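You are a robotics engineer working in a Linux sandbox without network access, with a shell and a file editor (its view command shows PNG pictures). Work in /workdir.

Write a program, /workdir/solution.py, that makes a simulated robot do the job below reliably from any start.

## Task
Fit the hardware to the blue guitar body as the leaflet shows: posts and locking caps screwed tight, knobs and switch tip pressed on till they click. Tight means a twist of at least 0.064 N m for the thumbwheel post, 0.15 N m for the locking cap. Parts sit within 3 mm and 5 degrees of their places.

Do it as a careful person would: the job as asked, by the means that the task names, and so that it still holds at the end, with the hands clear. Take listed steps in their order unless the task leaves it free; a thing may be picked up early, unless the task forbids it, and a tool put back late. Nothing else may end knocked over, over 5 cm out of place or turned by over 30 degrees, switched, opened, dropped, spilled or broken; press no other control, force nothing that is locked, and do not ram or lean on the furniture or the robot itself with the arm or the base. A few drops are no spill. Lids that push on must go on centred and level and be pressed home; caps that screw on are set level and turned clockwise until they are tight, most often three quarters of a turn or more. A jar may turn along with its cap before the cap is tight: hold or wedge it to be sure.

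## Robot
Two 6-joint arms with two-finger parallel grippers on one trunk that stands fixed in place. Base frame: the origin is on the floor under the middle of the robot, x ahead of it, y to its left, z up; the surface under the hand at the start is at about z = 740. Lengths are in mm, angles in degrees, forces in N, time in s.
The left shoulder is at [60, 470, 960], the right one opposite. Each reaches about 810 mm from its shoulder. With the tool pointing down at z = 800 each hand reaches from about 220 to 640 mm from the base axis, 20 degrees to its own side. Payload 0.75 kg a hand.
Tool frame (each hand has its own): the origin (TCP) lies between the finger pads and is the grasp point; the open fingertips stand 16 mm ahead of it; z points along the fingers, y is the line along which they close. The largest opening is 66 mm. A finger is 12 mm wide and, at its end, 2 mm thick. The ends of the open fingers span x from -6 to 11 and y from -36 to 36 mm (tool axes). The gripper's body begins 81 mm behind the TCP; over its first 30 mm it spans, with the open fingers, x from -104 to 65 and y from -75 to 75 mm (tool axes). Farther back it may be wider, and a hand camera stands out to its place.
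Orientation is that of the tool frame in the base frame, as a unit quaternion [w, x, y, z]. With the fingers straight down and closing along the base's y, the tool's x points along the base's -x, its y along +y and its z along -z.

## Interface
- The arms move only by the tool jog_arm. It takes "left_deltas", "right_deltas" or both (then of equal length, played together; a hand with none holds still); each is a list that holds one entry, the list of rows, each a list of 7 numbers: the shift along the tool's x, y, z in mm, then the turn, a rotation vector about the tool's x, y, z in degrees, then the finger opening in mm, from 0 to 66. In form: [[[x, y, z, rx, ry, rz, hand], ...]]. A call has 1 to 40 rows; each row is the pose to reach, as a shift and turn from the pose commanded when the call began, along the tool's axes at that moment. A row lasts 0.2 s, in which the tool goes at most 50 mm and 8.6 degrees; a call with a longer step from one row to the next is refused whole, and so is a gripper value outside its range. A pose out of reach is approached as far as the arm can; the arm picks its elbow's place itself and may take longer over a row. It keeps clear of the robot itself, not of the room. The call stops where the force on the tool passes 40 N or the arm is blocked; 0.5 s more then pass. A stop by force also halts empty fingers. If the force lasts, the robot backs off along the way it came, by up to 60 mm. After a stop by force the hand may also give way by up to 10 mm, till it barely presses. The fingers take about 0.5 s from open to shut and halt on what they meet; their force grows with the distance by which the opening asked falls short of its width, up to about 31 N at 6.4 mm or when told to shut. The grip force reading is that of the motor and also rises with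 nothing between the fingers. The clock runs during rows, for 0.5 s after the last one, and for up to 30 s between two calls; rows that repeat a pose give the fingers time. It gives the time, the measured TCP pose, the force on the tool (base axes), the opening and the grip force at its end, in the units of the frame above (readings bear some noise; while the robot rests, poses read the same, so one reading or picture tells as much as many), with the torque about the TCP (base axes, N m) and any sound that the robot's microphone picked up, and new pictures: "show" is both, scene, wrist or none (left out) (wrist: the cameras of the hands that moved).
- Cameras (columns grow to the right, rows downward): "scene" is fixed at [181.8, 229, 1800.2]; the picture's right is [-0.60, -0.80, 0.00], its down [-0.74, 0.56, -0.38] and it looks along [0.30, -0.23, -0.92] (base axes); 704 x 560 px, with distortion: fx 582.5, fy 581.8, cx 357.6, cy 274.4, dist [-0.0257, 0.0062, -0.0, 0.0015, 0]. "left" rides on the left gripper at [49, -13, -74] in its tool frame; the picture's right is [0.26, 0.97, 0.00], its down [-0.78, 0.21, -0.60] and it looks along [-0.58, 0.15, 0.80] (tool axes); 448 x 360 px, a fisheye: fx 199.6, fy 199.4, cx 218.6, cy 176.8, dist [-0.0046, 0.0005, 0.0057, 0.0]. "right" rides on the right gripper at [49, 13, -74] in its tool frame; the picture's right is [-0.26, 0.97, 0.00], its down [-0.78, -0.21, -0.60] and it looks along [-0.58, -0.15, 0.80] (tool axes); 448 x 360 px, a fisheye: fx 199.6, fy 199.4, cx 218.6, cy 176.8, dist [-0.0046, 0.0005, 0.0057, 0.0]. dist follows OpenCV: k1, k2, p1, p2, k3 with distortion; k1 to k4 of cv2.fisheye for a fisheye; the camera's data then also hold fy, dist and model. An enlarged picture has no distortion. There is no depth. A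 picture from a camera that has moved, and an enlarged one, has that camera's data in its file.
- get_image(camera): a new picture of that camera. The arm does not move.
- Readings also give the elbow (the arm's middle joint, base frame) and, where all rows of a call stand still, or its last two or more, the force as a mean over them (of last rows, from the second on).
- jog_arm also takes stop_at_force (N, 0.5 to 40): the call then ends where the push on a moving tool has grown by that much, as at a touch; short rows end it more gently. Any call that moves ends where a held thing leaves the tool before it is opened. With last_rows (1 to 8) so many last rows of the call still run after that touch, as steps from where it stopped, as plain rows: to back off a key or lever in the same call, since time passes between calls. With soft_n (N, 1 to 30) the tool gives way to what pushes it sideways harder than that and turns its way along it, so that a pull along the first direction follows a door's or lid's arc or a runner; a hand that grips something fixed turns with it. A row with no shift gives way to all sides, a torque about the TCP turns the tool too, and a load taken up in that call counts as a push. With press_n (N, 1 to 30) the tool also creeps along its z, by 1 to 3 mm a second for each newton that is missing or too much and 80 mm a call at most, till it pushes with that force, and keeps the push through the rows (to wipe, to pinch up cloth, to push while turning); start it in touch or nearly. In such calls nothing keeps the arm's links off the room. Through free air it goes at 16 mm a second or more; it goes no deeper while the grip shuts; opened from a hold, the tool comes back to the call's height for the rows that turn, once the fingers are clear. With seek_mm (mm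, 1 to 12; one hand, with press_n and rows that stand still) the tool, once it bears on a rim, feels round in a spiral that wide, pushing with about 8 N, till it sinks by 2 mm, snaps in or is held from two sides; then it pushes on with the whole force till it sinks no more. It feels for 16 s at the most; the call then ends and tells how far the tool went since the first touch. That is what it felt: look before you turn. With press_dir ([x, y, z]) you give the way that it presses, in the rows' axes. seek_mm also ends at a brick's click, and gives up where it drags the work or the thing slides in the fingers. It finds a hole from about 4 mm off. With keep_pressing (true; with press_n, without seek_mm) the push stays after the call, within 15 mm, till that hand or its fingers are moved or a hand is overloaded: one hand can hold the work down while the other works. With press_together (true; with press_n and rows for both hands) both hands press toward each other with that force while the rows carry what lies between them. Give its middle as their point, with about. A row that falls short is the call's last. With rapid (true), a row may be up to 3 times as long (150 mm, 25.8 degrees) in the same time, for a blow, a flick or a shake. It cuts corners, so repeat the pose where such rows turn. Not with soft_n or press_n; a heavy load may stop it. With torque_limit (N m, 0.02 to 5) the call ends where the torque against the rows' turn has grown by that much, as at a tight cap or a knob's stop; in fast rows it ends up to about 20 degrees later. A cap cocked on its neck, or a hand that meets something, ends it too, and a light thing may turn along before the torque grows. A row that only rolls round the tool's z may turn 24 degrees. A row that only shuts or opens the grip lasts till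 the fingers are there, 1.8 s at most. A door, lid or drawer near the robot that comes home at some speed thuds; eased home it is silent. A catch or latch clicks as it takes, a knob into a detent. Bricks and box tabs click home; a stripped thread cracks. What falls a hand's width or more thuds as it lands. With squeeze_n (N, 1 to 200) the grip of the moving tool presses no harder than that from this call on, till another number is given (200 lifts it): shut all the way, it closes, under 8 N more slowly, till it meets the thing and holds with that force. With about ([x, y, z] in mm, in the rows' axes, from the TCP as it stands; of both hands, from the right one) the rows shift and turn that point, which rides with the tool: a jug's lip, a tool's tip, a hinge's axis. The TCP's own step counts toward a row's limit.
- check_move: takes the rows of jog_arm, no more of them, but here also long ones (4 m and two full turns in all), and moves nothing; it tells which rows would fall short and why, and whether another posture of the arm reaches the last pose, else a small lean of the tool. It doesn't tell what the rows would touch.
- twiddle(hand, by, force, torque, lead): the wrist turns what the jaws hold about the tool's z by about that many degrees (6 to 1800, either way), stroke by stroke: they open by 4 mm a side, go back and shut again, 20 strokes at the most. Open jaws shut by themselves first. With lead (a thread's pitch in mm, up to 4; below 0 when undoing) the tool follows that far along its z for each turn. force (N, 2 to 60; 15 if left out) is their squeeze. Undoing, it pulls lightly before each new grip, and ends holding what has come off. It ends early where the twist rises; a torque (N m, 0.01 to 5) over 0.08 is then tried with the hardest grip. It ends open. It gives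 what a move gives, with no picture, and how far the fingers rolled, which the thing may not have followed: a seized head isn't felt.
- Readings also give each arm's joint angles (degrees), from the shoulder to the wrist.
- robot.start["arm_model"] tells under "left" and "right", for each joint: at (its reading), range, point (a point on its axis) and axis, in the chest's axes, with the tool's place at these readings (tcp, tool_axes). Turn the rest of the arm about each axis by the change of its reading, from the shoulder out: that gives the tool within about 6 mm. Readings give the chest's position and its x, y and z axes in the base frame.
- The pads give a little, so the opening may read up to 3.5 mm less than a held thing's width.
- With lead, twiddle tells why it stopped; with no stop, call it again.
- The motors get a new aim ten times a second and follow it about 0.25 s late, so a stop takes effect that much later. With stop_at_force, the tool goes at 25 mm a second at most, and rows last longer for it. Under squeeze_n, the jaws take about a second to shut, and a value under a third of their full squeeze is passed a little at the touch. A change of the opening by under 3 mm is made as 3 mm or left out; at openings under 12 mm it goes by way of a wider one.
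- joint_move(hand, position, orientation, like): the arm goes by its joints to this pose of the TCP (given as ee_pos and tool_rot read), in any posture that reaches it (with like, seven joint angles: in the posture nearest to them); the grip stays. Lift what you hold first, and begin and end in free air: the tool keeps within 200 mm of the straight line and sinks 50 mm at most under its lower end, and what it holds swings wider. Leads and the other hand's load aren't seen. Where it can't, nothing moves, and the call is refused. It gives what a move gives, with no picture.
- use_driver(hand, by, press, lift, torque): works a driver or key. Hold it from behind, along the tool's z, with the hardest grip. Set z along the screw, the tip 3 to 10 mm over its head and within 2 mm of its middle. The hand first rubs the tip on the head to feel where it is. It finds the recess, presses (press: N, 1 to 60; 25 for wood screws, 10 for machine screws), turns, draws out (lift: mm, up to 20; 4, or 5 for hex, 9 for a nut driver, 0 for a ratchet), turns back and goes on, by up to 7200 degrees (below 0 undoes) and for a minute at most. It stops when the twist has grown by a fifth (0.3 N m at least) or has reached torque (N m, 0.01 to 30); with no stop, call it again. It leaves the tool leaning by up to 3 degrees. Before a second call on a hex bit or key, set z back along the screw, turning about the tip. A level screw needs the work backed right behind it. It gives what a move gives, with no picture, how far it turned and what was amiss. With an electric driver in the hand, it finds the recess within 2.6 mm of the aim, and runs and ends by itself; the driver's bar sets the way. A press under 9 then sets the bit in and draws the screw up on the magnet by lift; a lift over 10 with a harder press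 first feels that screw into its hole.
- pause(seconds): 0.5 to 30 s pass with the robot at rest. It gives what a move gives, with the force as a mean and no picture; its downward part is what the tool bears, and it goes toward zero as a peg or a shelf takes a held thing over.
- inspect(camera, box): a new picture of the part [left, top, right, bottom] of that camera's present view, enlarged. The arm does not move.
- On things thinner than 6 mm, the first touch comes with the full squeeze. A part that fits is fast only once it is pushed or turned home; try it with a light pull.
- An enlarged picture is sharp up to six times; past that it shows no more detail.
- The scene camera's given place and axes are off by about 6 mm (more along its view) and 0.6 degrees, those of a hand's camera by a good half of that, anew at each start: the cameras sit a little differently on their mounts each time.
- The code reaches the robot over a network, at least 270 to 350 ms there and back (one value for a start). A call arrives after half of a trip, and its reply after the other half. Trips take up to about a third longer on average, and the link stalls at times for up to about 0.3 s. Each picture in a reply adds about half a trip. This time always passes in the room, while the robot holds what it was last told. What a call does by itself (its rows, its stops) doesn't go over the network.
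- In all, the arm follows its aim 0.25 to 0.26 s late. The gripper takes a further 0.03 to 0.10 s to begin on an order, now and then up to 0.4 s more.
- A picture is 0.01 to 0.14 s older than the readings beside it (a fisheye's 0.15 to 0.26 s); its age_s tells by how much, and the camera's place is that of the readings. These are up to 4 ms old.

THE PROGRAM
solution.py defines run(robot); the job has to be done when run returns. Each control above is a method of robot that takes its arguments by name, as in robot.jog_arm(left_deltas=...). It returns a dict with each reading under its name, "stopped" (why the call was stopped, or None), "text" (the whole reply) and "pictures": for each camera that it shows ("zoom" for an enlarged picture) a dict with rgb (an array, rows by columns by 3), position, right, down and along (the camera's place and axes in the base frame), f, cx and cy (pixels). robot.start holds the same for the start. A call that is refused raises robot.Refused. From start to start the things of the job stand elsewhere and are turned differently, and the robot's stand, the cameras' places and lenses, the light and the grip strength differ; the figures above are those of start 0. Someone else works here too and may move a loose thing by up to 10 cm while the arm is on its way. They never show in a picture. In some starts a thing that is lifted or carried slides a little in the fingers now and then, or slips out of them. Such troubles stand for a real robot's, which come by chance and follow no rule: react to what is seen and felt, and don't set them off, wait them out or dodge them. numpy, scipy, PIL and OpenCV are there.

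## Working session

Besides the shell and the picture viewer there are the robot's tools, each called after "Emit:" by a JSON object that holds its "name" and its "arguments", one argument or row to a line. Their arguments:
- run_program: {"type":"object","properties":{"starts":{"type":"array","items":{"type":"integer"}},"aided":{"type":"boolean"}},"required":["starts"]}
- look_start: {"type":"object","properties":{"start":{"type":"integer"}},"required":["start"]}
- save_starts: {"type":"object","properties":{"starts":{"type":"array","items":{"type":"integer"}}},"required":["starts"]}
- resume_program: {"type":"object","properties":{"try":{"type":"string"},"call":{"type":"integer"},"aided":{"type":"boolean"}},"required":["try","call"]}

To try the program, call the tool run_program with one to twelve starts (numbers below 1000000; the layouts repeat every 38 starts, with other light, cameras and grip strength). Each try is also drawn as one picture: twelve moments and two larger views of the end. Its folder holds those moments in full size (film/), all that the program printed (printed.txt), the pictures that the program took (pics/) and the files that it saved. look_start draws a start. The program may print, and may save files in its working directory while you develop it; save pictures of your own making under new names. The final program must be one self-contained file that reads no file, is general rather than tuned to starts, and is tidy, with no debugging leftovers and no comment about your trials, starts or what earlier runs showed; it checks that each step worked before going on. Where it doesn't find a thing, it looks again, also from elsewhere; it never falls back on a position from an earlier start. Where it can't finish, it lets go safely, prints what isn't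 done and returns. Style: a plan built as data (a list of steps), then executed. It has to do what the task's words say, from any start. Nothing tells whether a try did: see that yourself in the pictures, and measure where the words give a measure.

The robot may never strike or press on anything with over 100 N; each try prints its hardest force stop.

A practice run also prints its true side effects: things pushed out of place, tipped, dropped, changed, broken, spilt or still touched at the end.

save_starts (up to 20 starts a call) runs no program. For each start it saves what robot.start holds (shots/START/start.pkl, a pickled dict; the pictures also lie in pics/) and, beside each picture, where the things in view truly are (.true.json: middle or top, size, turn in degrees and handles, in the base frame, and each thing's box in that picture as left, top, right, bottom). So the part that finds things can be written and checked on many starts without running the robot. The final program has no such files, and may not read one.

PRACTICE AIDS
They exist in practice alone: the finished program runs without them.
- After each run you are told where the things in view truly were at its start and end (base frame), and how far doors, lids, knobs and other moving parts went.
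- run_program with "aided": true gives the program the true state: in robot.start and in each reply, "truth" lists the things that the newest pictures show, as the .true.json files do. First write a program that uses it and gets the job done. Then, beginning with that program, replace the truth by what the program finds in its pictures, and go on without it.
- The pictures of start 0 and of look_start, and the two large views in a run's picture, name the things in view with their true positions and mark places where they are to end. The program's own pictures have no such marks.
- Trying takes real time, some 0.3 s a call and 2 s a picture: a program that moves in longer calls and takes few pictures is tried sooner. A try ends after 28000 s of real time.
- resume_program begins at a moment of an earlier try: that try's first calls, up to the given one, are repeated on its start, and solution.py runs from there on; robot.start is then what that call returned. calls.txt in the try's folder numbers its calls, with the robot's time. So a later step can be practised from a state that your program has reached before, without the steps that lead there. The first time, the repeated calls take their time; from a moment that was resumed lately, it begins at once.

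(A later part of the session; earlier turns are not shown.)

```bash
cd /workdir && cat s/j_look.py
```

```text
# ------------------------------------------------------------------- looking

SIGHT = unit((-0.15, 0, 1))        # a line of sight that passes the fingers, in the tool's frame
STANCES = np.array([pointing(heading, lean) for heading in range(0, 360, 15) for lean in range(-42, 60, 10)])
CALIBRATION_POSES = [(60, 150, 0, 0), (70, 95, 80, 10), (20, 110, 150, -25), (90, 135, -75, 15), (30, 95, -140, -30),
                     (150, 110, 0, 35), (120, 185, 0, -20), (10, 85, 20, 40)]     # back, up, heading, lean
SURVEY_POINTS = [(x, y) for y in (335, -345) for x in (-115, 25, 165)]
INNER_POINTS = [(0, 110), (0, -100), (-150, 0), (170, 0), (-130, 170), (170, 170), (-130, -180), (170, -180)]
OUTER_POINTS = [(x, side * y) for side in (1, -1) for x, y in ((280, 230), (280, 410), (90, 490), (-100, 490))]
HUNTING_GROUNDS = SURVEY_POINTS + INNER_POINTS + OUTER_POINTS
NOOKS = np.array([(0, 0, 12), (0, -88, 12), (0, 70, 12), (0, -157, -10)], float)      # where a survey sees too little


class Lookout:
    """Moves the hands about the bench and looks at it."""

    def __init__(self, robot):
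        self.bench, self.hands = Bench(), [Hand(robot, side) for side in SIDES]
        self.bench.platform = 190 + self.hands[0].model.shoulder[0, 3] - 60
        self.out, self.looks = list(self.hands), []

    def idle(self):
        return [hand for hand in self.hands if hand not in self.out]

    def park(self, hand):
        self.out.remove(hand)
        self.carry(hand, hand.model.shoulder @ Hand.HOME)

    def travel(self, hand, tool, **options):
        """Take a hand to a pose. The other hand withdraws first."""
        for other in [other for other in self.out if other is not hand]:
            self.park(other)
        self.out = [hand]
        self.carry(hand, tool, **options)

    def carry(self, hand, tool, **options):
        """Move a hand over the bench; after a stop, higher and more slowly. It opens only where there is room."""
        if options.get('opening', 0) > hand.opening:
            room = self.bench.obstacles().headroom(hand.tool, options['opening'])
            if room < 3:
                hand.move(*hand.line_to(lifted(hand.tool, min(6 - room, 40))), speed=0.6)
        for speed, margin in ((1, 12), (0.5, 30), (0.3, 60)):
            if hand.move(*self.way(hand, tool, max(hand.width, options.get('opening', 0)), margin), speed=speed, **options):
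                return
        raise Trouble(f'the {hand.side} arm is held up on its way')

    def way(self, hand, tool, opening, margin):
        """Joint waypoints on the lowest level at which the gripper and its load pass over everything."""
        obstacles, start, goal = self.bench.obstacles(), hand.tool, hand.within_reach(tool)
        load = apply(hand.hold.seat, hand.hold.kind.shape.points[::12]) if hand.hold else np.zeros((0, 3))
        for level in np.r_[-100, np.arange(-20, 260, 20)]:
            ends = [hand.within_reach(raised(end, max(level - end[2, 3], 0))) for end in (start, tool)]
            between = np.linspace(*ends, int(abs(ends[1] - ends[0]).max() / 1.5) + 2) + hand.model.bend(goal)
            tools = hand.model.shoulder @ np.array([forward(joints) for joints in between])
            away = np.min([norm(tools[:, :2, 3] - end[:2, 3], axis=1) + 60 * norm(tools[:, :3, :2] - end[:3, :2], axis=(1, 2))
                           for end in (start, tool)], axis=0) > 6
            if (obstacles.headroom(tools[away], opening, load) > margin).all():
                break
        return [joints for joints, end in zip(ends, (start, tool)) if level > end[2, 3]] + [goal]

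    def prepare(self):
        """Calibrate both hands, find the leaflet and take stock of the parts."""
        left, right = self.hands
        views = self.calibrate(right)
        left.model.errors[left.model.SHIFT] = right.model.errors[right.model.SHIFT]
        views += self.calibrate(left)
        self.bench.platform = 130 + left.model.shoulder[0, 3]
        leaflet, score = find_leaflet(views)
        if score > 0.6:
            self.bench.leaflet, self.bench.leaflet_width = leaflet, 1
        for point in SURVEY_POINTS:
            self.survey(point)

    def calibrate(self, hand):
        """Learn where the hand truly is from pictures of the body and of its own fingers."""
        model, views = hand.model, []
        for back, height, heading, lean in CALIBRATION_POSES:
            outward = unit(-model.shoulder[:3, 3] * [1, 1, 0])
            tool = pose(Z * height - outward * back, pointing(bearing(outward) - heading * SIDES[hand.side], lean))
            joints = hand.within_reach(tool)
            if (joints < JOINT_RANGE[0]).any() or (joints > JOINT_RANGE[1]).any():
                continue
            self.travel(hand, tool, show='wrist', opening=66)
            view, place = hand.view_of(hand.reply['pictures'][hand.side], []), np.eye(4)
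            if len(views) < 3:
                view.use(blueness(view.rgb) * 100)
                place = fit([view], BODY, find_body(view)[0], [30, 30, 10, 5, 5, 5], 30).pose
                view.use(view.rgb)
            found = fit([view], BODY, place, [30, 30, 10, 5, 5, 5], 8)
            if found.score > 0.45 and found.seen > 25:
                model.note(view.joints, inverse(view.camera) @ found.pose, model.weigh(found, view.eye, model.PLAY))
                model.solve()
                views.append(view)
        if len(views) < 5:
            raise Trouble(f'the {hand.side} camera does not find the guitar body')
        self.find_fingers(hand)
        for view in views:
            view.camera, view.screens = model.camera(view.joints), [(gripper_shape(66), model.tool(view.joints), 3)]
        hand.tint = tint_of(views)
        for view in views:
            view.tint = hand.tint
        return views

    def find_fingers(self, hand):
        hand.grip(24)
        view = hand.zoom(apply(hand.tool, ball(PINCH - 8 * Z, 24)), detail=10)
        view.camera, view.screens = hand.model.mount, []
        spread = np.diag([0.1, 0.1, 0.6, 0.15, 0.15, 0.4]) ** 2
        spread[:3, :3] += hand.model.covariance[hand.model.MOUNT, hand.model.MOUNT][:3, :3]
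        found = fit([view], fingertips(hand.width), np.eye(4), 4 * spread, 20)
        if found.score > 0.4:
            play = np.r_[0.1, 0.1, 0.6, 0.3, 0.3, 0.5]
            hand.model.note(None, inverse(view.camera) @ found.pose, hand.model.weigh(found, view.eye, play))
            hand.model.solve()

    def look_at(self, point, distance, slant):
        """Bring a hand to where it sees a point, from another direction than in earlier looks."""
        obstacles, choices, sights = self.bench.obstacles(), [], STANCES @ SIGHT
        stale = sum(4 * ramp(norm(sights - sight, axis=1), 0.7, 0.2) for at, sight in self.looks if norm(at - point) < 60)
        for hand, further in itertools.product(self.hands, (1, 1.3, 1.7)):
            tools, eyes = np.tile(np.eye(4), (len(STANCES), 1, 1)), point - distance * further * sights
            tools[:, :3, :3], tools[:, :3, 3] = STANCES, eyes - STANCES @ hand.model.mount[:3, 3]
            joints, costs = hand.model.strain(tools)
            costs += (abs(np.degrees(np.arccos(-sights[:, 2])) - slant) / 20 + 4 * (further - 1) + 2 * (hand not in self.out)
                      + np.nan_to_num(abs(joints - hand.joints)).max(axis=1) / 60 + 5 * ~obstacles.in_sight(eyes, point))
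            costs = np.where(obstacles.headroom(tools, 66) > 12, costs + stale, np.inf)
            choices.append((costs.min(), len(choices), hand, tools[costs.argmin()]))
        cost, _, hand, tool = min(choices)
        if np.isinf(cost):
            raise Trouble('no camera can get near')
        self.travel(hand, tool, opening=66)
        self.looks.append((point, tool[:3, :3] @ SIGHT))
        return hand

    def picture(self, hand, point, radius, kind=None):
        """A classified view of a point's surroundings from where the hand is, for all parts or for one kind."""
        view = hand.zoom(ball(point, radius), [(LEAFLET_SHAPE, self.bench.leaflet, 8)])
        if kind is None:
            classify(view, self.bench.solids())
        else:
            single_out(view, kind, self.bench.solids(lambda part: kind.shares_hue(part.kind)))
        return view

    def survey(self, point):
        """Look over the surroundings of a point, and take note of the parts that were not known. Gives the view."""
        point = np.array([*point[:2], GROUND.at(point)], float)
        hand = self.look_at(point, 250, 22)
        wide = self.picture(hand, point, 135)
        tried = [middle_of(part) for part in self.bench.loose if not part.kind.large]
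        hide(wide, self.bench.solids(), 4)
        large = find_parts([wide], large=True)
        self.bench.note(large)
        for part in large:
            with contextlib.suppress(Trouble):
                self.look_again(hand, part)
        while spots := [spot for pixel, size, _, whole in patches(wide) for spot in [wide.on_level(pixel, MAT + 5)]
                        if (whole or size < 30) and size < 60 and all(norm(spot - other) > 12 for other in tried)
                        and angle_between(wide.eye - spot, Z) < 50]:
            tried.append(spots[0])
            self.bench.note(find_parts([self.picture(hand, spots[0], 40), wide], large=False))
        return wide

    def look_again(self, hand, part):
        """Bring what is known of a loose part up to date. Gives it as it lies now, and the view.

        The better it was seen before, the better another pose has to match to take its place.
        """
        kind, middle = part.kind, middle_of(part)
        self.bench.forget(part)
        view = self.picture(hand, middle, kind.radius + 18, kind if part.studied else None)
        if part.studied:
            found = fit([view], kind.shape, part.pose, [1.5, 1.5, 1, 2, 2, 3], reach_for(kind, part.pose, view))
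            best = rated(kind, found, [view])._replace(studied=True)
        else:
            same = refine(kind, part.pose, [view])
            other = best_of(search(rival, [view], view.project(middle), 10) for rival in KINDS if kind.resembles(rival))
            best = other if other.score > max(same.score, (same.score + part.score) / 2) + 0.06 else same
        seen = best.score > (0.3 if part.studied else 0.45)
        self.bench.note([best] * int(seen))
        if not seen or best.kind is not kind:
            raise Trouble('it is not where it was')
        return best, view

    def study(self, kind, point, reach):
        """Look closely, from two sides, for a part in any pose; it may lie on or against something.

        Takes note of the best match of that kind or of one like it, and gives it if it is good.
        """
        hand = self.look_at(point, 125 + 1.5 * kind.radius, 10)
        first = self.picture(hand, point, kind.radius + reach, kind)
        guesses = loose_guesses(kind, first, point, reach)
        if not guesses or guesses[0].score < 0.35:
            return None
        point = middle_of(guesses[0])
        views = [first, self.picture(self.look_at(point, 125 + 1.5 * kind.radius, 35), point, kind.radius + 25, kind)]
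        own = triangulated(guesses, views)
        others = [triangulated(loose_guesses(rival, first, middle_of(own), 8), views) for rival in kind.rivals()]
        best = best_of([own, *filter(None, others)])
        if best.score < 0.47:
            return None
        self.bench.note([best])
        return best

    def suspects(self, kind, view, point):
        """What may yet be a part of a kind around a surveyed point: weak matches, doubtful rivals and nooks."""
        weak = [match_patch(kind, [view], *patch[:3]) for patch in patches(view)]
        weak = sorted([part for part in weak if part.score > 0.3], key=lambda part: -part.score)[:2]
        doubtful = [part for part in self.bench.loose if part.kind in kind.rivals() and part.score < 0.62]
        nooks = [Found(kind, pose(nook - kind.middle), 0) for nook in NOOKS]
        return weak + [part for part in doubtful + nooks if norm(middle_of(part)[:2] - point[:2]) < 105]

    def hunt(self, kind, points, afresh=False):
        """Look around one point after another until one more part of a kind is known, and studied.

        afresh: whether to forget first what was thought to lie there.
        """
        known, tried = self.bench.of_kind(kind), []
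        for point in np.array(points, float):
            self.bench.loose = [part for part in self.bench.loose if not afresh or norm(middle_of(part)[:2] - point[:2]) > 70]
            with contextlib.suppress(Trouble):
                view = self.survey(point)
                new = [part for part in self.bench.of_kind(kind) if not any(part is other for other in known)]
                for suspect in new + [part for part in self.suspects(kind, view, point)
                                      if all(norm(middle_of(part) - other) > 12 for other in tried)]:
                    tried.append(middle_of(suspect))
                    self.bench.forget(suspect)
                    if not self.study(kind, tried[-1], 22 if suspect.score else 50):
                        self.bench.note([suspect] * int(suspect.score > 0.55 or suspect.kind is not kind))
                    if len(self.bench.of_kind(kind)) > len(known):
                        return
```

```bash
cd /workdir && sed -n 1,270p s/k_work.py
```

```text
# ------------------------------------------------------------------- holding

FULL_SQUEEZE = 200


class Hold:
    """A part in a hand's fingers. Its seat is its pose in the tool's frame."""

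    def __init__(self, hand, kind, seat):
        self.hand, self.kind, self.seat, self.width = hand, kind, seat, hand.width

    @property
    def pose(self):
        return self.hand.tool @ self.seat

    @property
    def height(self):
        return self.pose[2, 3]

    @property
    def screen(self):
        return self.kind.screen, self.pose, 1

    @property
    def grasp(self):
        return Grasps(inverse(self.seat)[None], np.array([self.width + 1]), np.zeros(1))

    def tool_for(self, place):
        return place @ inverse(self.seat)

    def turned_from(self, seat):
        return norm(change_to(self.seat, seat)[3:])

    def view(self):
        return self.hand.zoom(ball(apply(self.pose, self.kind.middle), self.kind.radius + 8), detail=8)

    def slips(self, pivot):
        """The poses that the part may have come to by sliding or turning, or have if it is the other way up."""
        kind, place, (step, far) = self.kind, self.pose, (5, 3) if self.kind.large else (3.5, 2)
        changes = [(x * step, 0, z * step, 0, 0, 0) for x in range(-3, 4) for z in range(-2, 3) if 0 < np.hypot(x, z) <= far]
        changes += [(0, 0, 0, 0, angle, 0) for angle in (15, -15)]
        places = [pivot @ moved(np.eye(4), change) @ inverse(pivot) @ place for change in np.array(changes)]
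        waist = Z * (kind.grips[0].low + kind.grips[0].high) / 2
        return places + [place @ moved_about(np.eye(4), waist, np.r_[0, 0, 0, 180 * Y])] * kind.round

    def measure(self, level=None):
        """Take the seat from a picture. If the underside rests on a level, that settles the part's distance."""
        view, shape, middle = self.view(), self.kind.shape, self.kind.middle
        place, pivot, scale = self.pose, view.tool @ pose(PINCH), scale_at(view, self.pose[:3, 3])
        same, *others = [fit([view], shape, start, spread_about(pivot, start, [1.5, 0.2, 1, 2, 4, 2]), 2.5 * scale)
                         for start in [place, *self.slips(pivot)]]
        other = best_of(found._replace(score=found.score * min(found.seen / (0.9 * same.seen + 1e-6), 1) - 0.05
                                       - 0.006 * norm(apply(found.pose, middle) - apply(place, middle))) for found in others)
        best = best_of([same, other])
        if level is not None:
            resting = fit([view], shape, slid(place, view, level - place[2, 3]), [1, 1, 0.1, 1.5, 1.5, 1.5], 1.5 * scale)
            best = resting if resting.score > max(0.45, other.score - 0.05) else best
        self.seat = inverse(view.tool) @ best.pose

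    def facing(self, place, obstacles):
        """Of the poses in which the part lies as in this one, the easiest for the hand; None if there is none."""
        station = Station(self.kind, place, [self.hand], self.grasp, watched=True, slack=15).check(obstacles)
        return station.best()[0] if np.isfinite(station.costs.min()) else None

    def land(self, place, height, overshoot, within):
        """Bring the part down on a place from a height, by the shoulder alone."""
        hand, point, level = self.hand, self.seat[:3, 3], place[2, 3]
        hand.settle(self.tool_for(pose(-height * hand.dip(point)) @ place), point, within)
        hand.sink(self.height - level + overshoot, point)
        if self.height > level + 0.5:
            hand.sink(self.height - level + overshoot + 1, point)

    def lower(self, level):
        """Lower the part straight to a level, or until something stops it."""
        hand, before = self.hand, np.inf
        entry = raised(hand.tool, -self.height)
        while level + 0.5 < self.height < before - 1:
            before = self.height
            hand.move(*hand.line_to(raised(entry, max(level - 2, before - 7))), speed=0.3, free=False)

    def let_go(self, rise):
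        """Open the fingers, if they are shut on something, and draw them up."""
        hand, holding = self.hand, self.hand.width > self.hand.opening + 0.8
        hand.hold = None
        hand.move(*hand.line_to(lifted(hand.tool, rise)), speed=0.6, grip=opening_for(self.width + 1) if holding else None)


class Twist:
    """A hand that turns a round part on its place, stroke by stroke: clockwise, or with a sense of -1 back."""

    def __init__(self, fitter, part, step, sense):
        self.hand, tools = best_stroke(step.kind, step.place(step.home), fitter.hands, fitter.bench.obstacles(part))
        self.sight = lambda: fitter.sight_body(self.hand, step, [(step.kind.screen, part.pose, 2)]) @ tools[::sense]
        self.width, self.squeeze, self.turned, self.strokes, self.misses = step.kind.grips[0].width, step.squeeze, 0, 0, 0
        fitter.travel(self.hand, raised(tools[::sense][0], 16), opening=45)
        self.engage()

    def engage(self):
        """Lower the open fingers around the part."""
        hand, self.tools = self.hand, self.sight()
        hand.move(*hand.line_to(lifted(self.tools[0], 12)), grip=opening_for(self.width))
        hand.move(*hand.line_to(self.tools[0]), speed=0.4)

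    def withdraw(self, **options):
        self.hand.move(*self.hand.line_to(lifted(self.hand.tool, 18)), speed=0.6, **options)

    def stroke(self, most, **options):
        """Grip, turn by at most so much, let go and come back. Tells whether the twist stopped the wrist."""
        hand, self.strokes = self.hand, self.strokes + 1
        if self.strokes % 4 == 0:
            self.tools = self.sight()
        tools = self.tools[:int(most / 5) + 1]
        hand.settle(tools[0], within=(1.3, 1.2, 4))
        start = hand.tool
        stopped = not hand.move(*map(hand.within_reach, tools[1:]), free=False, grip=0, squeeze_n=self.squeeze, **options)
        angle = norm(change_to(hand.tool, start)[3:])
        self.turned += max(angle, 5)
        if abs(hand.width + 1 - self.width) > 4:
            self.misses += 1
            self.withdraw(grip=opening_for(hand.width + 1))
            if self.misses > 2:
                raise Trouble('the fingers keep coming off it')
            hand.move(*hand.line_to(raised(tools[0], 16)), opening=45)
            self.engage()
            return False
        back = [raised(tool, 3) for tool in tools[min(int(angle / 5), len(tools) - 2):0:-1]] + [tools[0]]
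        hand.move(*map(hand.within_reach, back), grip=opening_for(self.width))
        self.misses = max(self.misses - 0.5, 0)
        return stopped


# ------------------------------------------------------------------- fitting

ATTEMPTS, HOPS = 16, 16
THREAD, SHORT = 1450, 25      # about how far the posts and caps turn until they are home, and a short stroke
PLANAR = np.array([1, 1, 0, 0, 0, 1 / 3])     # how the body may slide and turn on the mat
ASIDE = unit((-0.89, 0, -0.45))        # across the camera's line of sight to the fingertips, in the tool's frame


class Fitter(Lookout):
    """Takes parts from the bench to their places."""

    origin = spot = np.zeros(3)          # where the part in work set out from, and where it last was

    def carry_out(self, step):
        """Fit a part, with as many set-downs and new tries as that takes."""
        part, failures, self.looks = None, 0, []
        for _ in range(ATTEMPTS):
            part = part or self.choose(step, failures)
            self.origin = self.spot = middle_of(part)
            try:
                if step.bears(part, step.seat):
                    if step.fasten(self, part, step):
                        self.bench.mate(None)
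                        self.bench.fitted.append(Found(step.kind, step.place(step.home), 1))
                        return
                    part = self.examine(step)
                part = self.advance(part, step)
            except Trouble as trouble:
                print(f'{step.name}: {trouble}; looking again')
                self.empty_hands()
                part, failures = self.track_down(step), failures + 1
        raise Trouble(f'{ATTEMPTS} attempts were not enough')

    def empty_hands(self):
        """Put down whatever is still held, right where it is."""
        for hold in [hand.hold for hand in self.hands if hand.hold]:
            with contextlib.suppress(Trouble):
                hold.lower(TABLE - 30)
            hold.let_go(28)

    def choose(self, step, failures):
        """The nearest and best seen loose part for a step, or after failures each of the others in turn."""
        grounds = sorted(HUNTING_GROUNDS, key=lambda point: norm(point - self.spot[:2]))
        for afresh in (False, True):
            if not self.bench.of_kind(step.kind):
                self.hunt(step.kind, grounds, afresh)
        parts = sorted(self.bench.of_kind(step.kind), key=lambda part: norm(middle_of(part)[:2] - step.at) - 500 * part.score)
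        if not parts:
            raise Trouble(f'no {step.kind.name} is to be seen')
        return parts[failures % len(parts)]

    def track_down(self, step):
        """Look for a part that went astray: on its place if it was near there, and back along its way."""
        if norm(self.spot[:2] - step.at) < 30 + step.kind.radius:
            with contextlib.suppress(Trouble):
                return self.examine(step)
            with contextlib.suppress(Trouble):
                if (part := self.study(step.kind, apply(step.place(step.mouth), step.kind.middle), 35)) and part.kind is step.kind:
                    return part
        self.hunt(step.kind, np.linspace(self.spot, self.origin, int(norm(self.spot - self.origin) / 120) + 2))
        return None

    def advance(self, part, step):
        """Take a part one leg of its way. Gives it as it lies afterwards."""
        kind, transfer = part.kind, plan(part, step.place(step.seat), self.hands, self.bench.obstacles(part))
        if transfer is None:
            self.bench.forget(part)
            raise Trouble('no grasp takes it to its place')
        hand, tool = transfer.hand, transfer.source @ transfer.grasp
        self.travel(hand, lifted(tool, 28), opening=max(transfer.opening, 36))
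        if part.mated:
            found, tool = part, self.sight_body(hand, step, [(kind.screen, part.pose, 2)]) @ tool
        else:
            found, view = self.look_again(hand, part)
            place = nearest_alike(kind, found.pose, part.pose)
            if angle_between(place[:3, 2], part.pose[:3, 2]) > 8 or norm(change_to(place, part.pose)[3:]) > 10:
                return found
            expected = pose(part.pose[:3, 3], place[:3, :3]) if norm(middle_of(found) - middle_of(part)) < 5 else place
            tool = fit([view], kind.shape, place, [1.2, 1.2, 0.7, 0.5, 0.5, 3], 5, expected).pose @ inverse(part.pose) @ tool
        self.bench.forget(found)
        try:
            hold = self.pick(kind, transfer, tool)
            if not transfer.final:
                return self.set_down(hold, transfer.target @ transfer.grasp)
            self.put_on(hold, step)
        except Trouble as trouble:
            self.spot = apply(hand.tool, PINCH)
            if not hand.hold:
                raise
            print(f'{step.name}: {trouble}; setting it aside')
            return self.set_aside(hand.hold)
        return self.examine(step)

    def pick(self, kind, transfer, tool):
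        """Take up a part from a tool pose."""
        for hand in self.hands:
            hand.clicked = False
        hand = transfer.hand
        hand.move(*hand.line_to(lifted(tool, 14)), opening=transfer.opening)
        hand.settle(lifted(tool, 14), within=(1.2, 3, 4), tries=2)
        hand.move(*hand.line_to(tool), speed=0.4)
        if around := hand.tool[2, 3] < tool[2, 3] + 4.5:
            hand.settle(tool)
            hand.grip(0, squeeze_n=FULL_SQUEEZE)
        seat = pose((apply(inverse(hand.tool), apply(tool, PINCH)) - PINCH) * [1, 0, 1]) @ inverse(transfer.grasp)
        hand.hold = hold = Hold(hand, kind, seat)
        if not (around and -2.2 < hand.width + 1 - transfer.width < 4):
            hand.setbacks.append((kind, tool))
            hold.let_go(25)
            raise Trouble('the fingers did not get hold of it')
        hand.move(*hand.line_to(raised(hand.tool, 25)), speed=0.6)
        hold.measure()
        return hold

    def set_down(self, hold, tool):
        """Put a held part down from about this tool pose. Gives it as it lies then."""
        hand, kind = hold.hand, hold.kind
        tool = raised(tool, rise_to_rest(kind, tool @ hold.seat))
        self.travel(hand, raised(tool, 14))
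        hand.move(*hand.line_to(raised(tool, 2)), speed=0.4)
        hand.sink(hand.tool[2, 3] - tool[2, 3] + 2.5, hold.seat[:3, 3])
        place = hold.pose
        hold.let_go(28)
        return self.look_again(hand, Found(kind, place, 0))[0]

    def set_aside(self, hold):
        """Put a held part down where that is easiest with the grasp that it has."""
        obstacles = self.bench.obstacles()
        stations = resting_stations(hold.kind, hold.kind.steady_rests, obstacles, [hold.hand], hold.grasp)
        stations = [station for station in stations if np.isfinite(station.check(obstacles).costs.min())]
        if not stations:
            raise Trouble('there is no place to set it down')
        place = min(stations, key=lambda station: station.costs.min()).best()[0]
        self.spot = place[:3, 3]
        return self.set_down(hold, hold.tool_for(place))

    def sight_body(self, hand, step, screens=()):
```

```bash
cd /workdir && sed -n 270,520p s/k_work.py
```

```text
    def sight_body(self, hand, step, screens=()):
        """How the body is shifted as the hand's camera sees it, which makes up for the arm's errors.

        If the body itself has slid on the mat, the frame goes along with it.
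        """
        def match(start, slide, reach):
            spread = spread_about(pose(view.eye), np.eye(4), [1, 1, 1, 0.2, 0.2, 0.2]) + np.diag(slide * PLANAR) ** 2
            return fit([view], LANDMARKS, start, spread, reach)

        view = hand.zoom(ball(step.place(0)[:3, 3], 110), [*screens, *self.bench.screens()])
        found = match(np.eye(4), 1, 9)
        if found.score < 0.65:
            wide = best_of(match(pose((x, y, 0)), 8, 24) for x, y in itertools.product((0, 12, -12), repeat=2))
            found = wide if wide.score > found.score + 0.05 else found
        slide = change_to(found.pose, np.eye(4)) * (PLANAR > 0)
        if found.score > 0.55 and norm(slide[PLANAR > 0] / PLANAR[PLANAR > 0]) > 4:
            self.reframe(inverse(moved(np.eye(4), slide)))
            return inverse(moved(np.eye(4), slide)) @ found.pose
        return found.pose if found.score > 0.4 else np.eye(4)

    def reframe(self, change):
        """Carry the hands and what lies beside the body over into a changed frame."""
        for model in [hand.model for hand in self.hands]:
            model.nominal = pose(-model.errors[model.SHIFT]) @ change @ model.shoulder
        self.bench.loose = [part if GROUND.at(middle_of(part)) > MAT / 2 else part._replace(pose=change @ part.pose)
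                            for part in self.bench.loose]
        self.bench.leaflet = change @ self.bench.leaflet

    def sight_mate(self, hand, step, shift, screens):
        """The shift, as the thing that a step's part goes on bears it out."""
        shape, nominal, members = step.mate
        points = apply(nominal, shape.points * 1.3)
        view = hand.zoom(points[norm(points[:, :2] - step.at, axis=1) < step.kind.radius + 24],
                         [*screens, *self.bench.screens(members)], detail=6)
        found = fit([view], shape, shift @ nominal, [0.5, 0.5, 0.15, 0.1, 0.1, 0.5], 1.2 * scale_at(view, nominal[:3, 3]))
        return found.pose @ inverse(nominal) if found.seen > 12 and found.score > 0.3 else shift

    def put_on(self, hold, step):
        """Take a held part to its place, put it on and let go."""
        hand = hold.hand
        for _ in range(2):
            place = hold.facing(step.place(step.seat), self.bench.obstacles())
            if place is None:
                raise Trouble('it cannot be put on as it is held')
            mouth, before = raised(place, step.mouth - step.seat), hold.seat
            self.travel(hand, self.hover(step, hold.tool_for(mouth)))
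            hold.measure()
            if hold.turned_from(before) < 8:
                break
        else:
            raise Trouble('it keeps turning in the fingers')
        shift = self.sight_mate(hand, step, self.sight_body(hand, step, [hold.screen]), [hold.screen])
        self.insert(hold, step, mouth, shift)
        self.spot = hold.pose[:3, 3]
        hold.let_go(14)
        self.bench.mate(Found(step.kind, step.place(step.seat), 1, True))

    def hover(self, step, tool):
        """A pose above and beside a tool pose at the mouth, from which the camera sees past the part."""
        aside, height = tool[:3, :3] @ ASIDE, max(14, 30 - step.mouth)
        return pose(Z * height + aside * [1, 1, 0] * max(min(step.kind.radius, 26) + 4 - height * aside[2], 0)) @ tool

    def insert(self, hold, step, mouth, shift):
        """Lower a part onto its mate. Each landing on the rim rules out a patch of where the opening may be.

        A small part first touches the rim on purpose, which tells how far it is from the camera.
        """
        hand, level, seat = hold.hand, (shift @ mouth)[2, 3], hold.seat
        offsets = np.mgrid[-2:2:41j, -2:2:41j, 0:1].reshape(3, -1).T
        odds = (1 + (norm(offsets, axis=1) / 0.7) ** 2) ** -2
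        first = hold.tool_for(shift @ mouth @ pose(Y * step.rim))
        hand.move(*hand.line_to(raised(first, 14))[:-1], hand.within_reach(raised(first, 4)), speed=0.4)
        if step.rim:
            hold.land(shift @ mouth @ pose(Y * step.rim), 4, 6.5, (0.6, 1.5, 3))
            hold.measure(level if hold.height > level - 4.5 else hold.height)
            shift = self.sight_mate(hand, step, shift, [hold.screen])
        for _ in range(HOPS):
            if hold.height < level - 1:
                hand.move(*hand.line_to(raised(hand.tool, level - hold.height + 3)), speed=0.3, free=False)
            if hold.turned_from(seat) > 15:
                break
            best = offsets[cv2.GaussianBlur(odds.reshape(41, 41), (0, 0), 10 * step.play).argmax()]
            hold.land(pose(best) @ shift @ mouth, 3.3, 4.5, (step.play, 1.2, min(60 * step.play / step.kind.radius, 1.5)))
            if hold.height < level - 0.6 and self.sinks_in(hold, step, shift @ mouth):
                return
            hold.measure(level if hold.height > level - (0.3 if step.rim else 2) else hold.height)
            shift = self.sight_mate(hand, step, shift, [hold.screen])
            tried = (hold.pose - shift @ mouth)[:3, 3] * [1, 1, 0]
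            odds *= 1 - 0.85 * ramp(abs(offsets - tried).max(axis=1), step.play + 0.2, step.play - 0.1)
        hand.setbacks.append((step.kind, hand.tool))
        hand.move(*hand.line_to(raised(hand.tool, level - hold.height + 15)), speed=0.5)
        raise Trouble('it does not go in')

    def sinks_in(self, hold, step, mouth):
        """Take a part on down from the mouth. Tells whether it went in."""
        depth = step.mouth - step.seat
        if step.snug:
            hold.hand.bear_down((6, 10, 14, 18, 22), hold.seat[:3, 3], depth + 2)
        else:
            hold.lower(mouth[2, 3] - depth)
        way = (hold.pose - mouth)[:3, 3]
        return hold.hand.clicked or (-way[2] > (2 if step.snug else 0.6 * depth)
                                     and norm(way[:2]) < np.clip(0.45 * step.kind.radius, 3.5, 7))

    def sight_place(self, step):
        """A slanting view of a step's place, its camera set right by the body's landmarks."""
        kind, place = step.kind, step.place(step.seat)
        hand = self.look_at(apply(place, kind.middle), 125 + kind.radius / 2, 48)
        shift = self.sight_body(hand, step, [(kind.screen, place, 3)])
        view = hand.zoom(ball(apply(shift @ place, kind.middle), kind.radius + 14),
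                         [(BODY_BLOCK, np.eye(4), 0), *self.bench.screens()], detail=6)
        view.camera = inverse(shift) @ view.camera
        return view

    def examine(self, step):
        """See how a part sits on its place, from up to three sides if it does not sit well. Gives the part."""
        kind, views = step.kind, []
        levels = np.linspace(step.home, step.mouth, int(step.mouth - step.home) // 3 + 2)
        starts = [step.place(level) for level in levels]
        slants = [moved(step.place((step.seat + step.mouth) / 2), np.r_[0, 0, 0, side * axis * 10])
                  for axis in (X, Y) for side in (1, -1)]
        while len(views) < 3:
            views.append(self.sight_place(step))
            reach = 2 * scale_at(views[0], starts[0][:3, 3])
            fits = [fit(views, kind.shape, start, [0.4, 0.4, 1.5, 1.5, 1.5, 1], reach) for start in starts]
            if len(views) == 3:
                fits += [fit(views, kind.shape, start, [2, 2, 2, 6, 6, 3], 2 * reach) for start in starts[-1:] + slants]
            best = max(fits, key=lambda found: found.score - 0.005 * abs(found.pose[2, 3] - step.seat))
            part = Found(kind, best.pose, best.score, True)
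            if part.score > 0.45 and step.bears(part, step.seat):
                break
        if self.bench.mate(part if part.score > 0.4 else None) is None:
            raise Trouble('it is not on its place')
        return part

    # The ways to fasten a part that sits on its mate. Each tells whether it is fast.

    def lay(self, part, step):
        return True

    def press(self, part, step):
        """Press a part on with the shut fingertips until it clicks."""
        for aside in (0 * X, 0 * X, X, -X):
            if any(hand.clicked for hand in self.hands):
                break
            part = self.examine(step) if aside.any() else part
            top = apply(part.pose, 2 * step.kind.middle)
            hand, tool = best_press(top, self.hands, self.bench.obstacles(part), self.idle())
            tip = apply(inverse(tool), top)
            self.travel(hand, raised(tool, 14), opening=45)
            touch = self.sight_body(hand, step, [(step.kind.screen, part.pose, 2)]) @ tool @ pose(2 * aside)
            hand.move(*hand.line_to(pose(-3 * hand.dip(tip)) @ touch), speed=0.4, grip=0, squeeze_n=FULL_SQUEEZE)
            hand.settle(pose(-3 * hand.dip(tip)) @ touch, tip, (0.6, 1.5, 5))
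            hand.sink(8, tip)
            hand.bear_down((13, 18, 23, 28), tip, part.pose[2, 3] - step.home + 4)
            hand.move(*hand.line_to(raised(hand.tool, 14)), speed=0.6)
        return any(hand.clicked for hand in self.hands)

    def screw(self, part, step):
        """Screw a part home and tight. If that fails, undo it so that it can be set anew."""
        for _ in range(3):
            if self.tighten(part, step):
                return True
            part = self.examine(step)
        twist = Twist(self, part, step, -1)
        while twist.turned < 1.2 * THREAD:
            twist.stroke(180)
        twist.withdraw()
        return False

    def tighten(self, part, step):
        """Turn a part until its twist keeps stopping the wrist and then, if it is home, until the fingers slip.

        Near the thread's end the strokes are short, since fingers that slip for long work their way off.
        """
        twist, stops, home = Twist(self, part, step, 1), 0, step.bears(part, step.home)
        while twist.turned < 1.4 * THREAD and stops < 3:
            stopped = twist.stroke(SHORT if stops else max(0.93 * THREAD - twist.turned, SHORT), torque_limit=0.08)
            stops = stops + 1 if stopped else max(stops - 0.5, 0)
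        if home := home or (stops >= 3 and twist.turned > 0.8 * THREAD):
            for _ in range(3):
                twist.stroke(SHORT)
        twist.withdraw()
        return home


# ------------------------------------------------------------------- the plan

class Step(namedtuple('Step', 'kind at mouth seat home play rim mate fasten squeeze snug', defaults=[FULL_SQUEEZE, False])):
    """A part and its place.

    mouth, seat, home: the heights of its underside where it meets its mate, is let go, and is fastened.
    play: how far off it may be and still go in. rim: how far off it lands squarely on the rim.
    mate: what it goes on. squeeze: the grip for turning it. snug: whether it has to be pushed on while held.
    """

    @property
    def name(self):
        return f'{self.kind.name} at ({self.at[0]:g}, {self.at[1]:g})'

    def place(self, level):
        return pose((*self.at, level))

    def bears(self, part, level):
        """Whether a part sits squarely on this place, at the level or below."""
        slack = self.mouth - self.seat if self.snug else 2.4
        return (part.mated and part.pose[2, 3] < level + slack and norm(part.pose[:2, 3] - self.at) < 2.5
                and angle_between(part.pose[:3, 2], Z) < (4 if self.kind.large else 6))


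def on(shape, at, level=0, pair=False):
    """A mate: its shape, its pose, and the shapes that it is made of."""
    return joined((shape, 0, [(43, 0), (-43, 0)])) if pair else shape, pose((*at, level)), [shape]


def on_bridge(pocket):
    """The bridge as a mate, with the saddles that are put in before the one for this pocket."""
    groups = (BRIDGE.shape, 0, [(0, 0)]), (SADDLE.shape, 7.8, [(x, 0) for x in POCKETS if x > pocket])
    return joined(*groups), pose((0, 44, 6.2)), [BRIDGE.shape, SADDLE.shape]


PLAN = [
    Step(BLACK_PICKUP, CAVITIES[0], 0, -16, -16, 0.4, 0, on(CAVITY, CAVITIES[0]), Fitter.lay),
    Step(CREAM_PICKUP, CAVITIES[1], 0, -16, -16, 0.4, 0, on(CAVITY, CAVITIES[1]), Fitter.lay),
    Step(RING, CAVITIES[0], 10, 0, 0, 0.4, 0, on(BLACK_PICKUP.shape, CAVITIES[0], -16), Fitter.lay),
    Step(RING, CAVITIES[1], 10, 0, 0, 0.4, 0, on(CREAM_PICKUP.shape, CAVITIES[1], -16), Fitter.lay),
    *[Step(POST, at, 0.15, -6.2, -9.7, 0.5, 5, on(BUSHING, at), Fitter.screw, squeeze=24) for at in BUSHINGS],
    Step(BRIDGE, (0, 44), 17.3, 6.2, 6.2, 0.5, 0, on(POST.shape, (0, 44), -9.7, pair=True), Fitter.lay),
    *[Step(SADDLE, (x, 44), 18, 14, 14, 0.3, 5.5, on_bridge(x), Fitter.lay) for x in POCKETS[::-1]],
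    Step(TAILPIECE, (0, 92), 22.6, 2, 2, 0.4, 0, on(STUD, (0, 92), pair=True), Fitter.lay),
    *[Step(CAP, at, 22.6, 19.3, 14.8, 0.5, 6.5, on(STUD, at), Fitter.screw) for at in STUDS],
    *[Step(KNOB, at, 15.4, 4.7, 2.3, 0.6, 0, on(POT, at), Fitter.press) for at in POTS],
    Step(TIP, SWITCH, 15, 4.8, 4.8, 0.6, 3, on(LEVER, SWITCH), Fitter.press, snug=True),
]


def run(robot):
    fitter, remaining = Fitter(robot), list(PLAN)
    try:
        fitter.prepare()
        while remaining:
            fitter.carry_out(remaining[0])
            remaining.pop(0)
    except Trouble as trouble:
        print(f'Stopped: {trouble}. Not done: ' + ', '.join(step.name for step in remaining))
    with contextlib.suppress(Trouble):
        fitter.empty_hands()
        for hand in list(fitter.out):
            fitter.park(hand)
```

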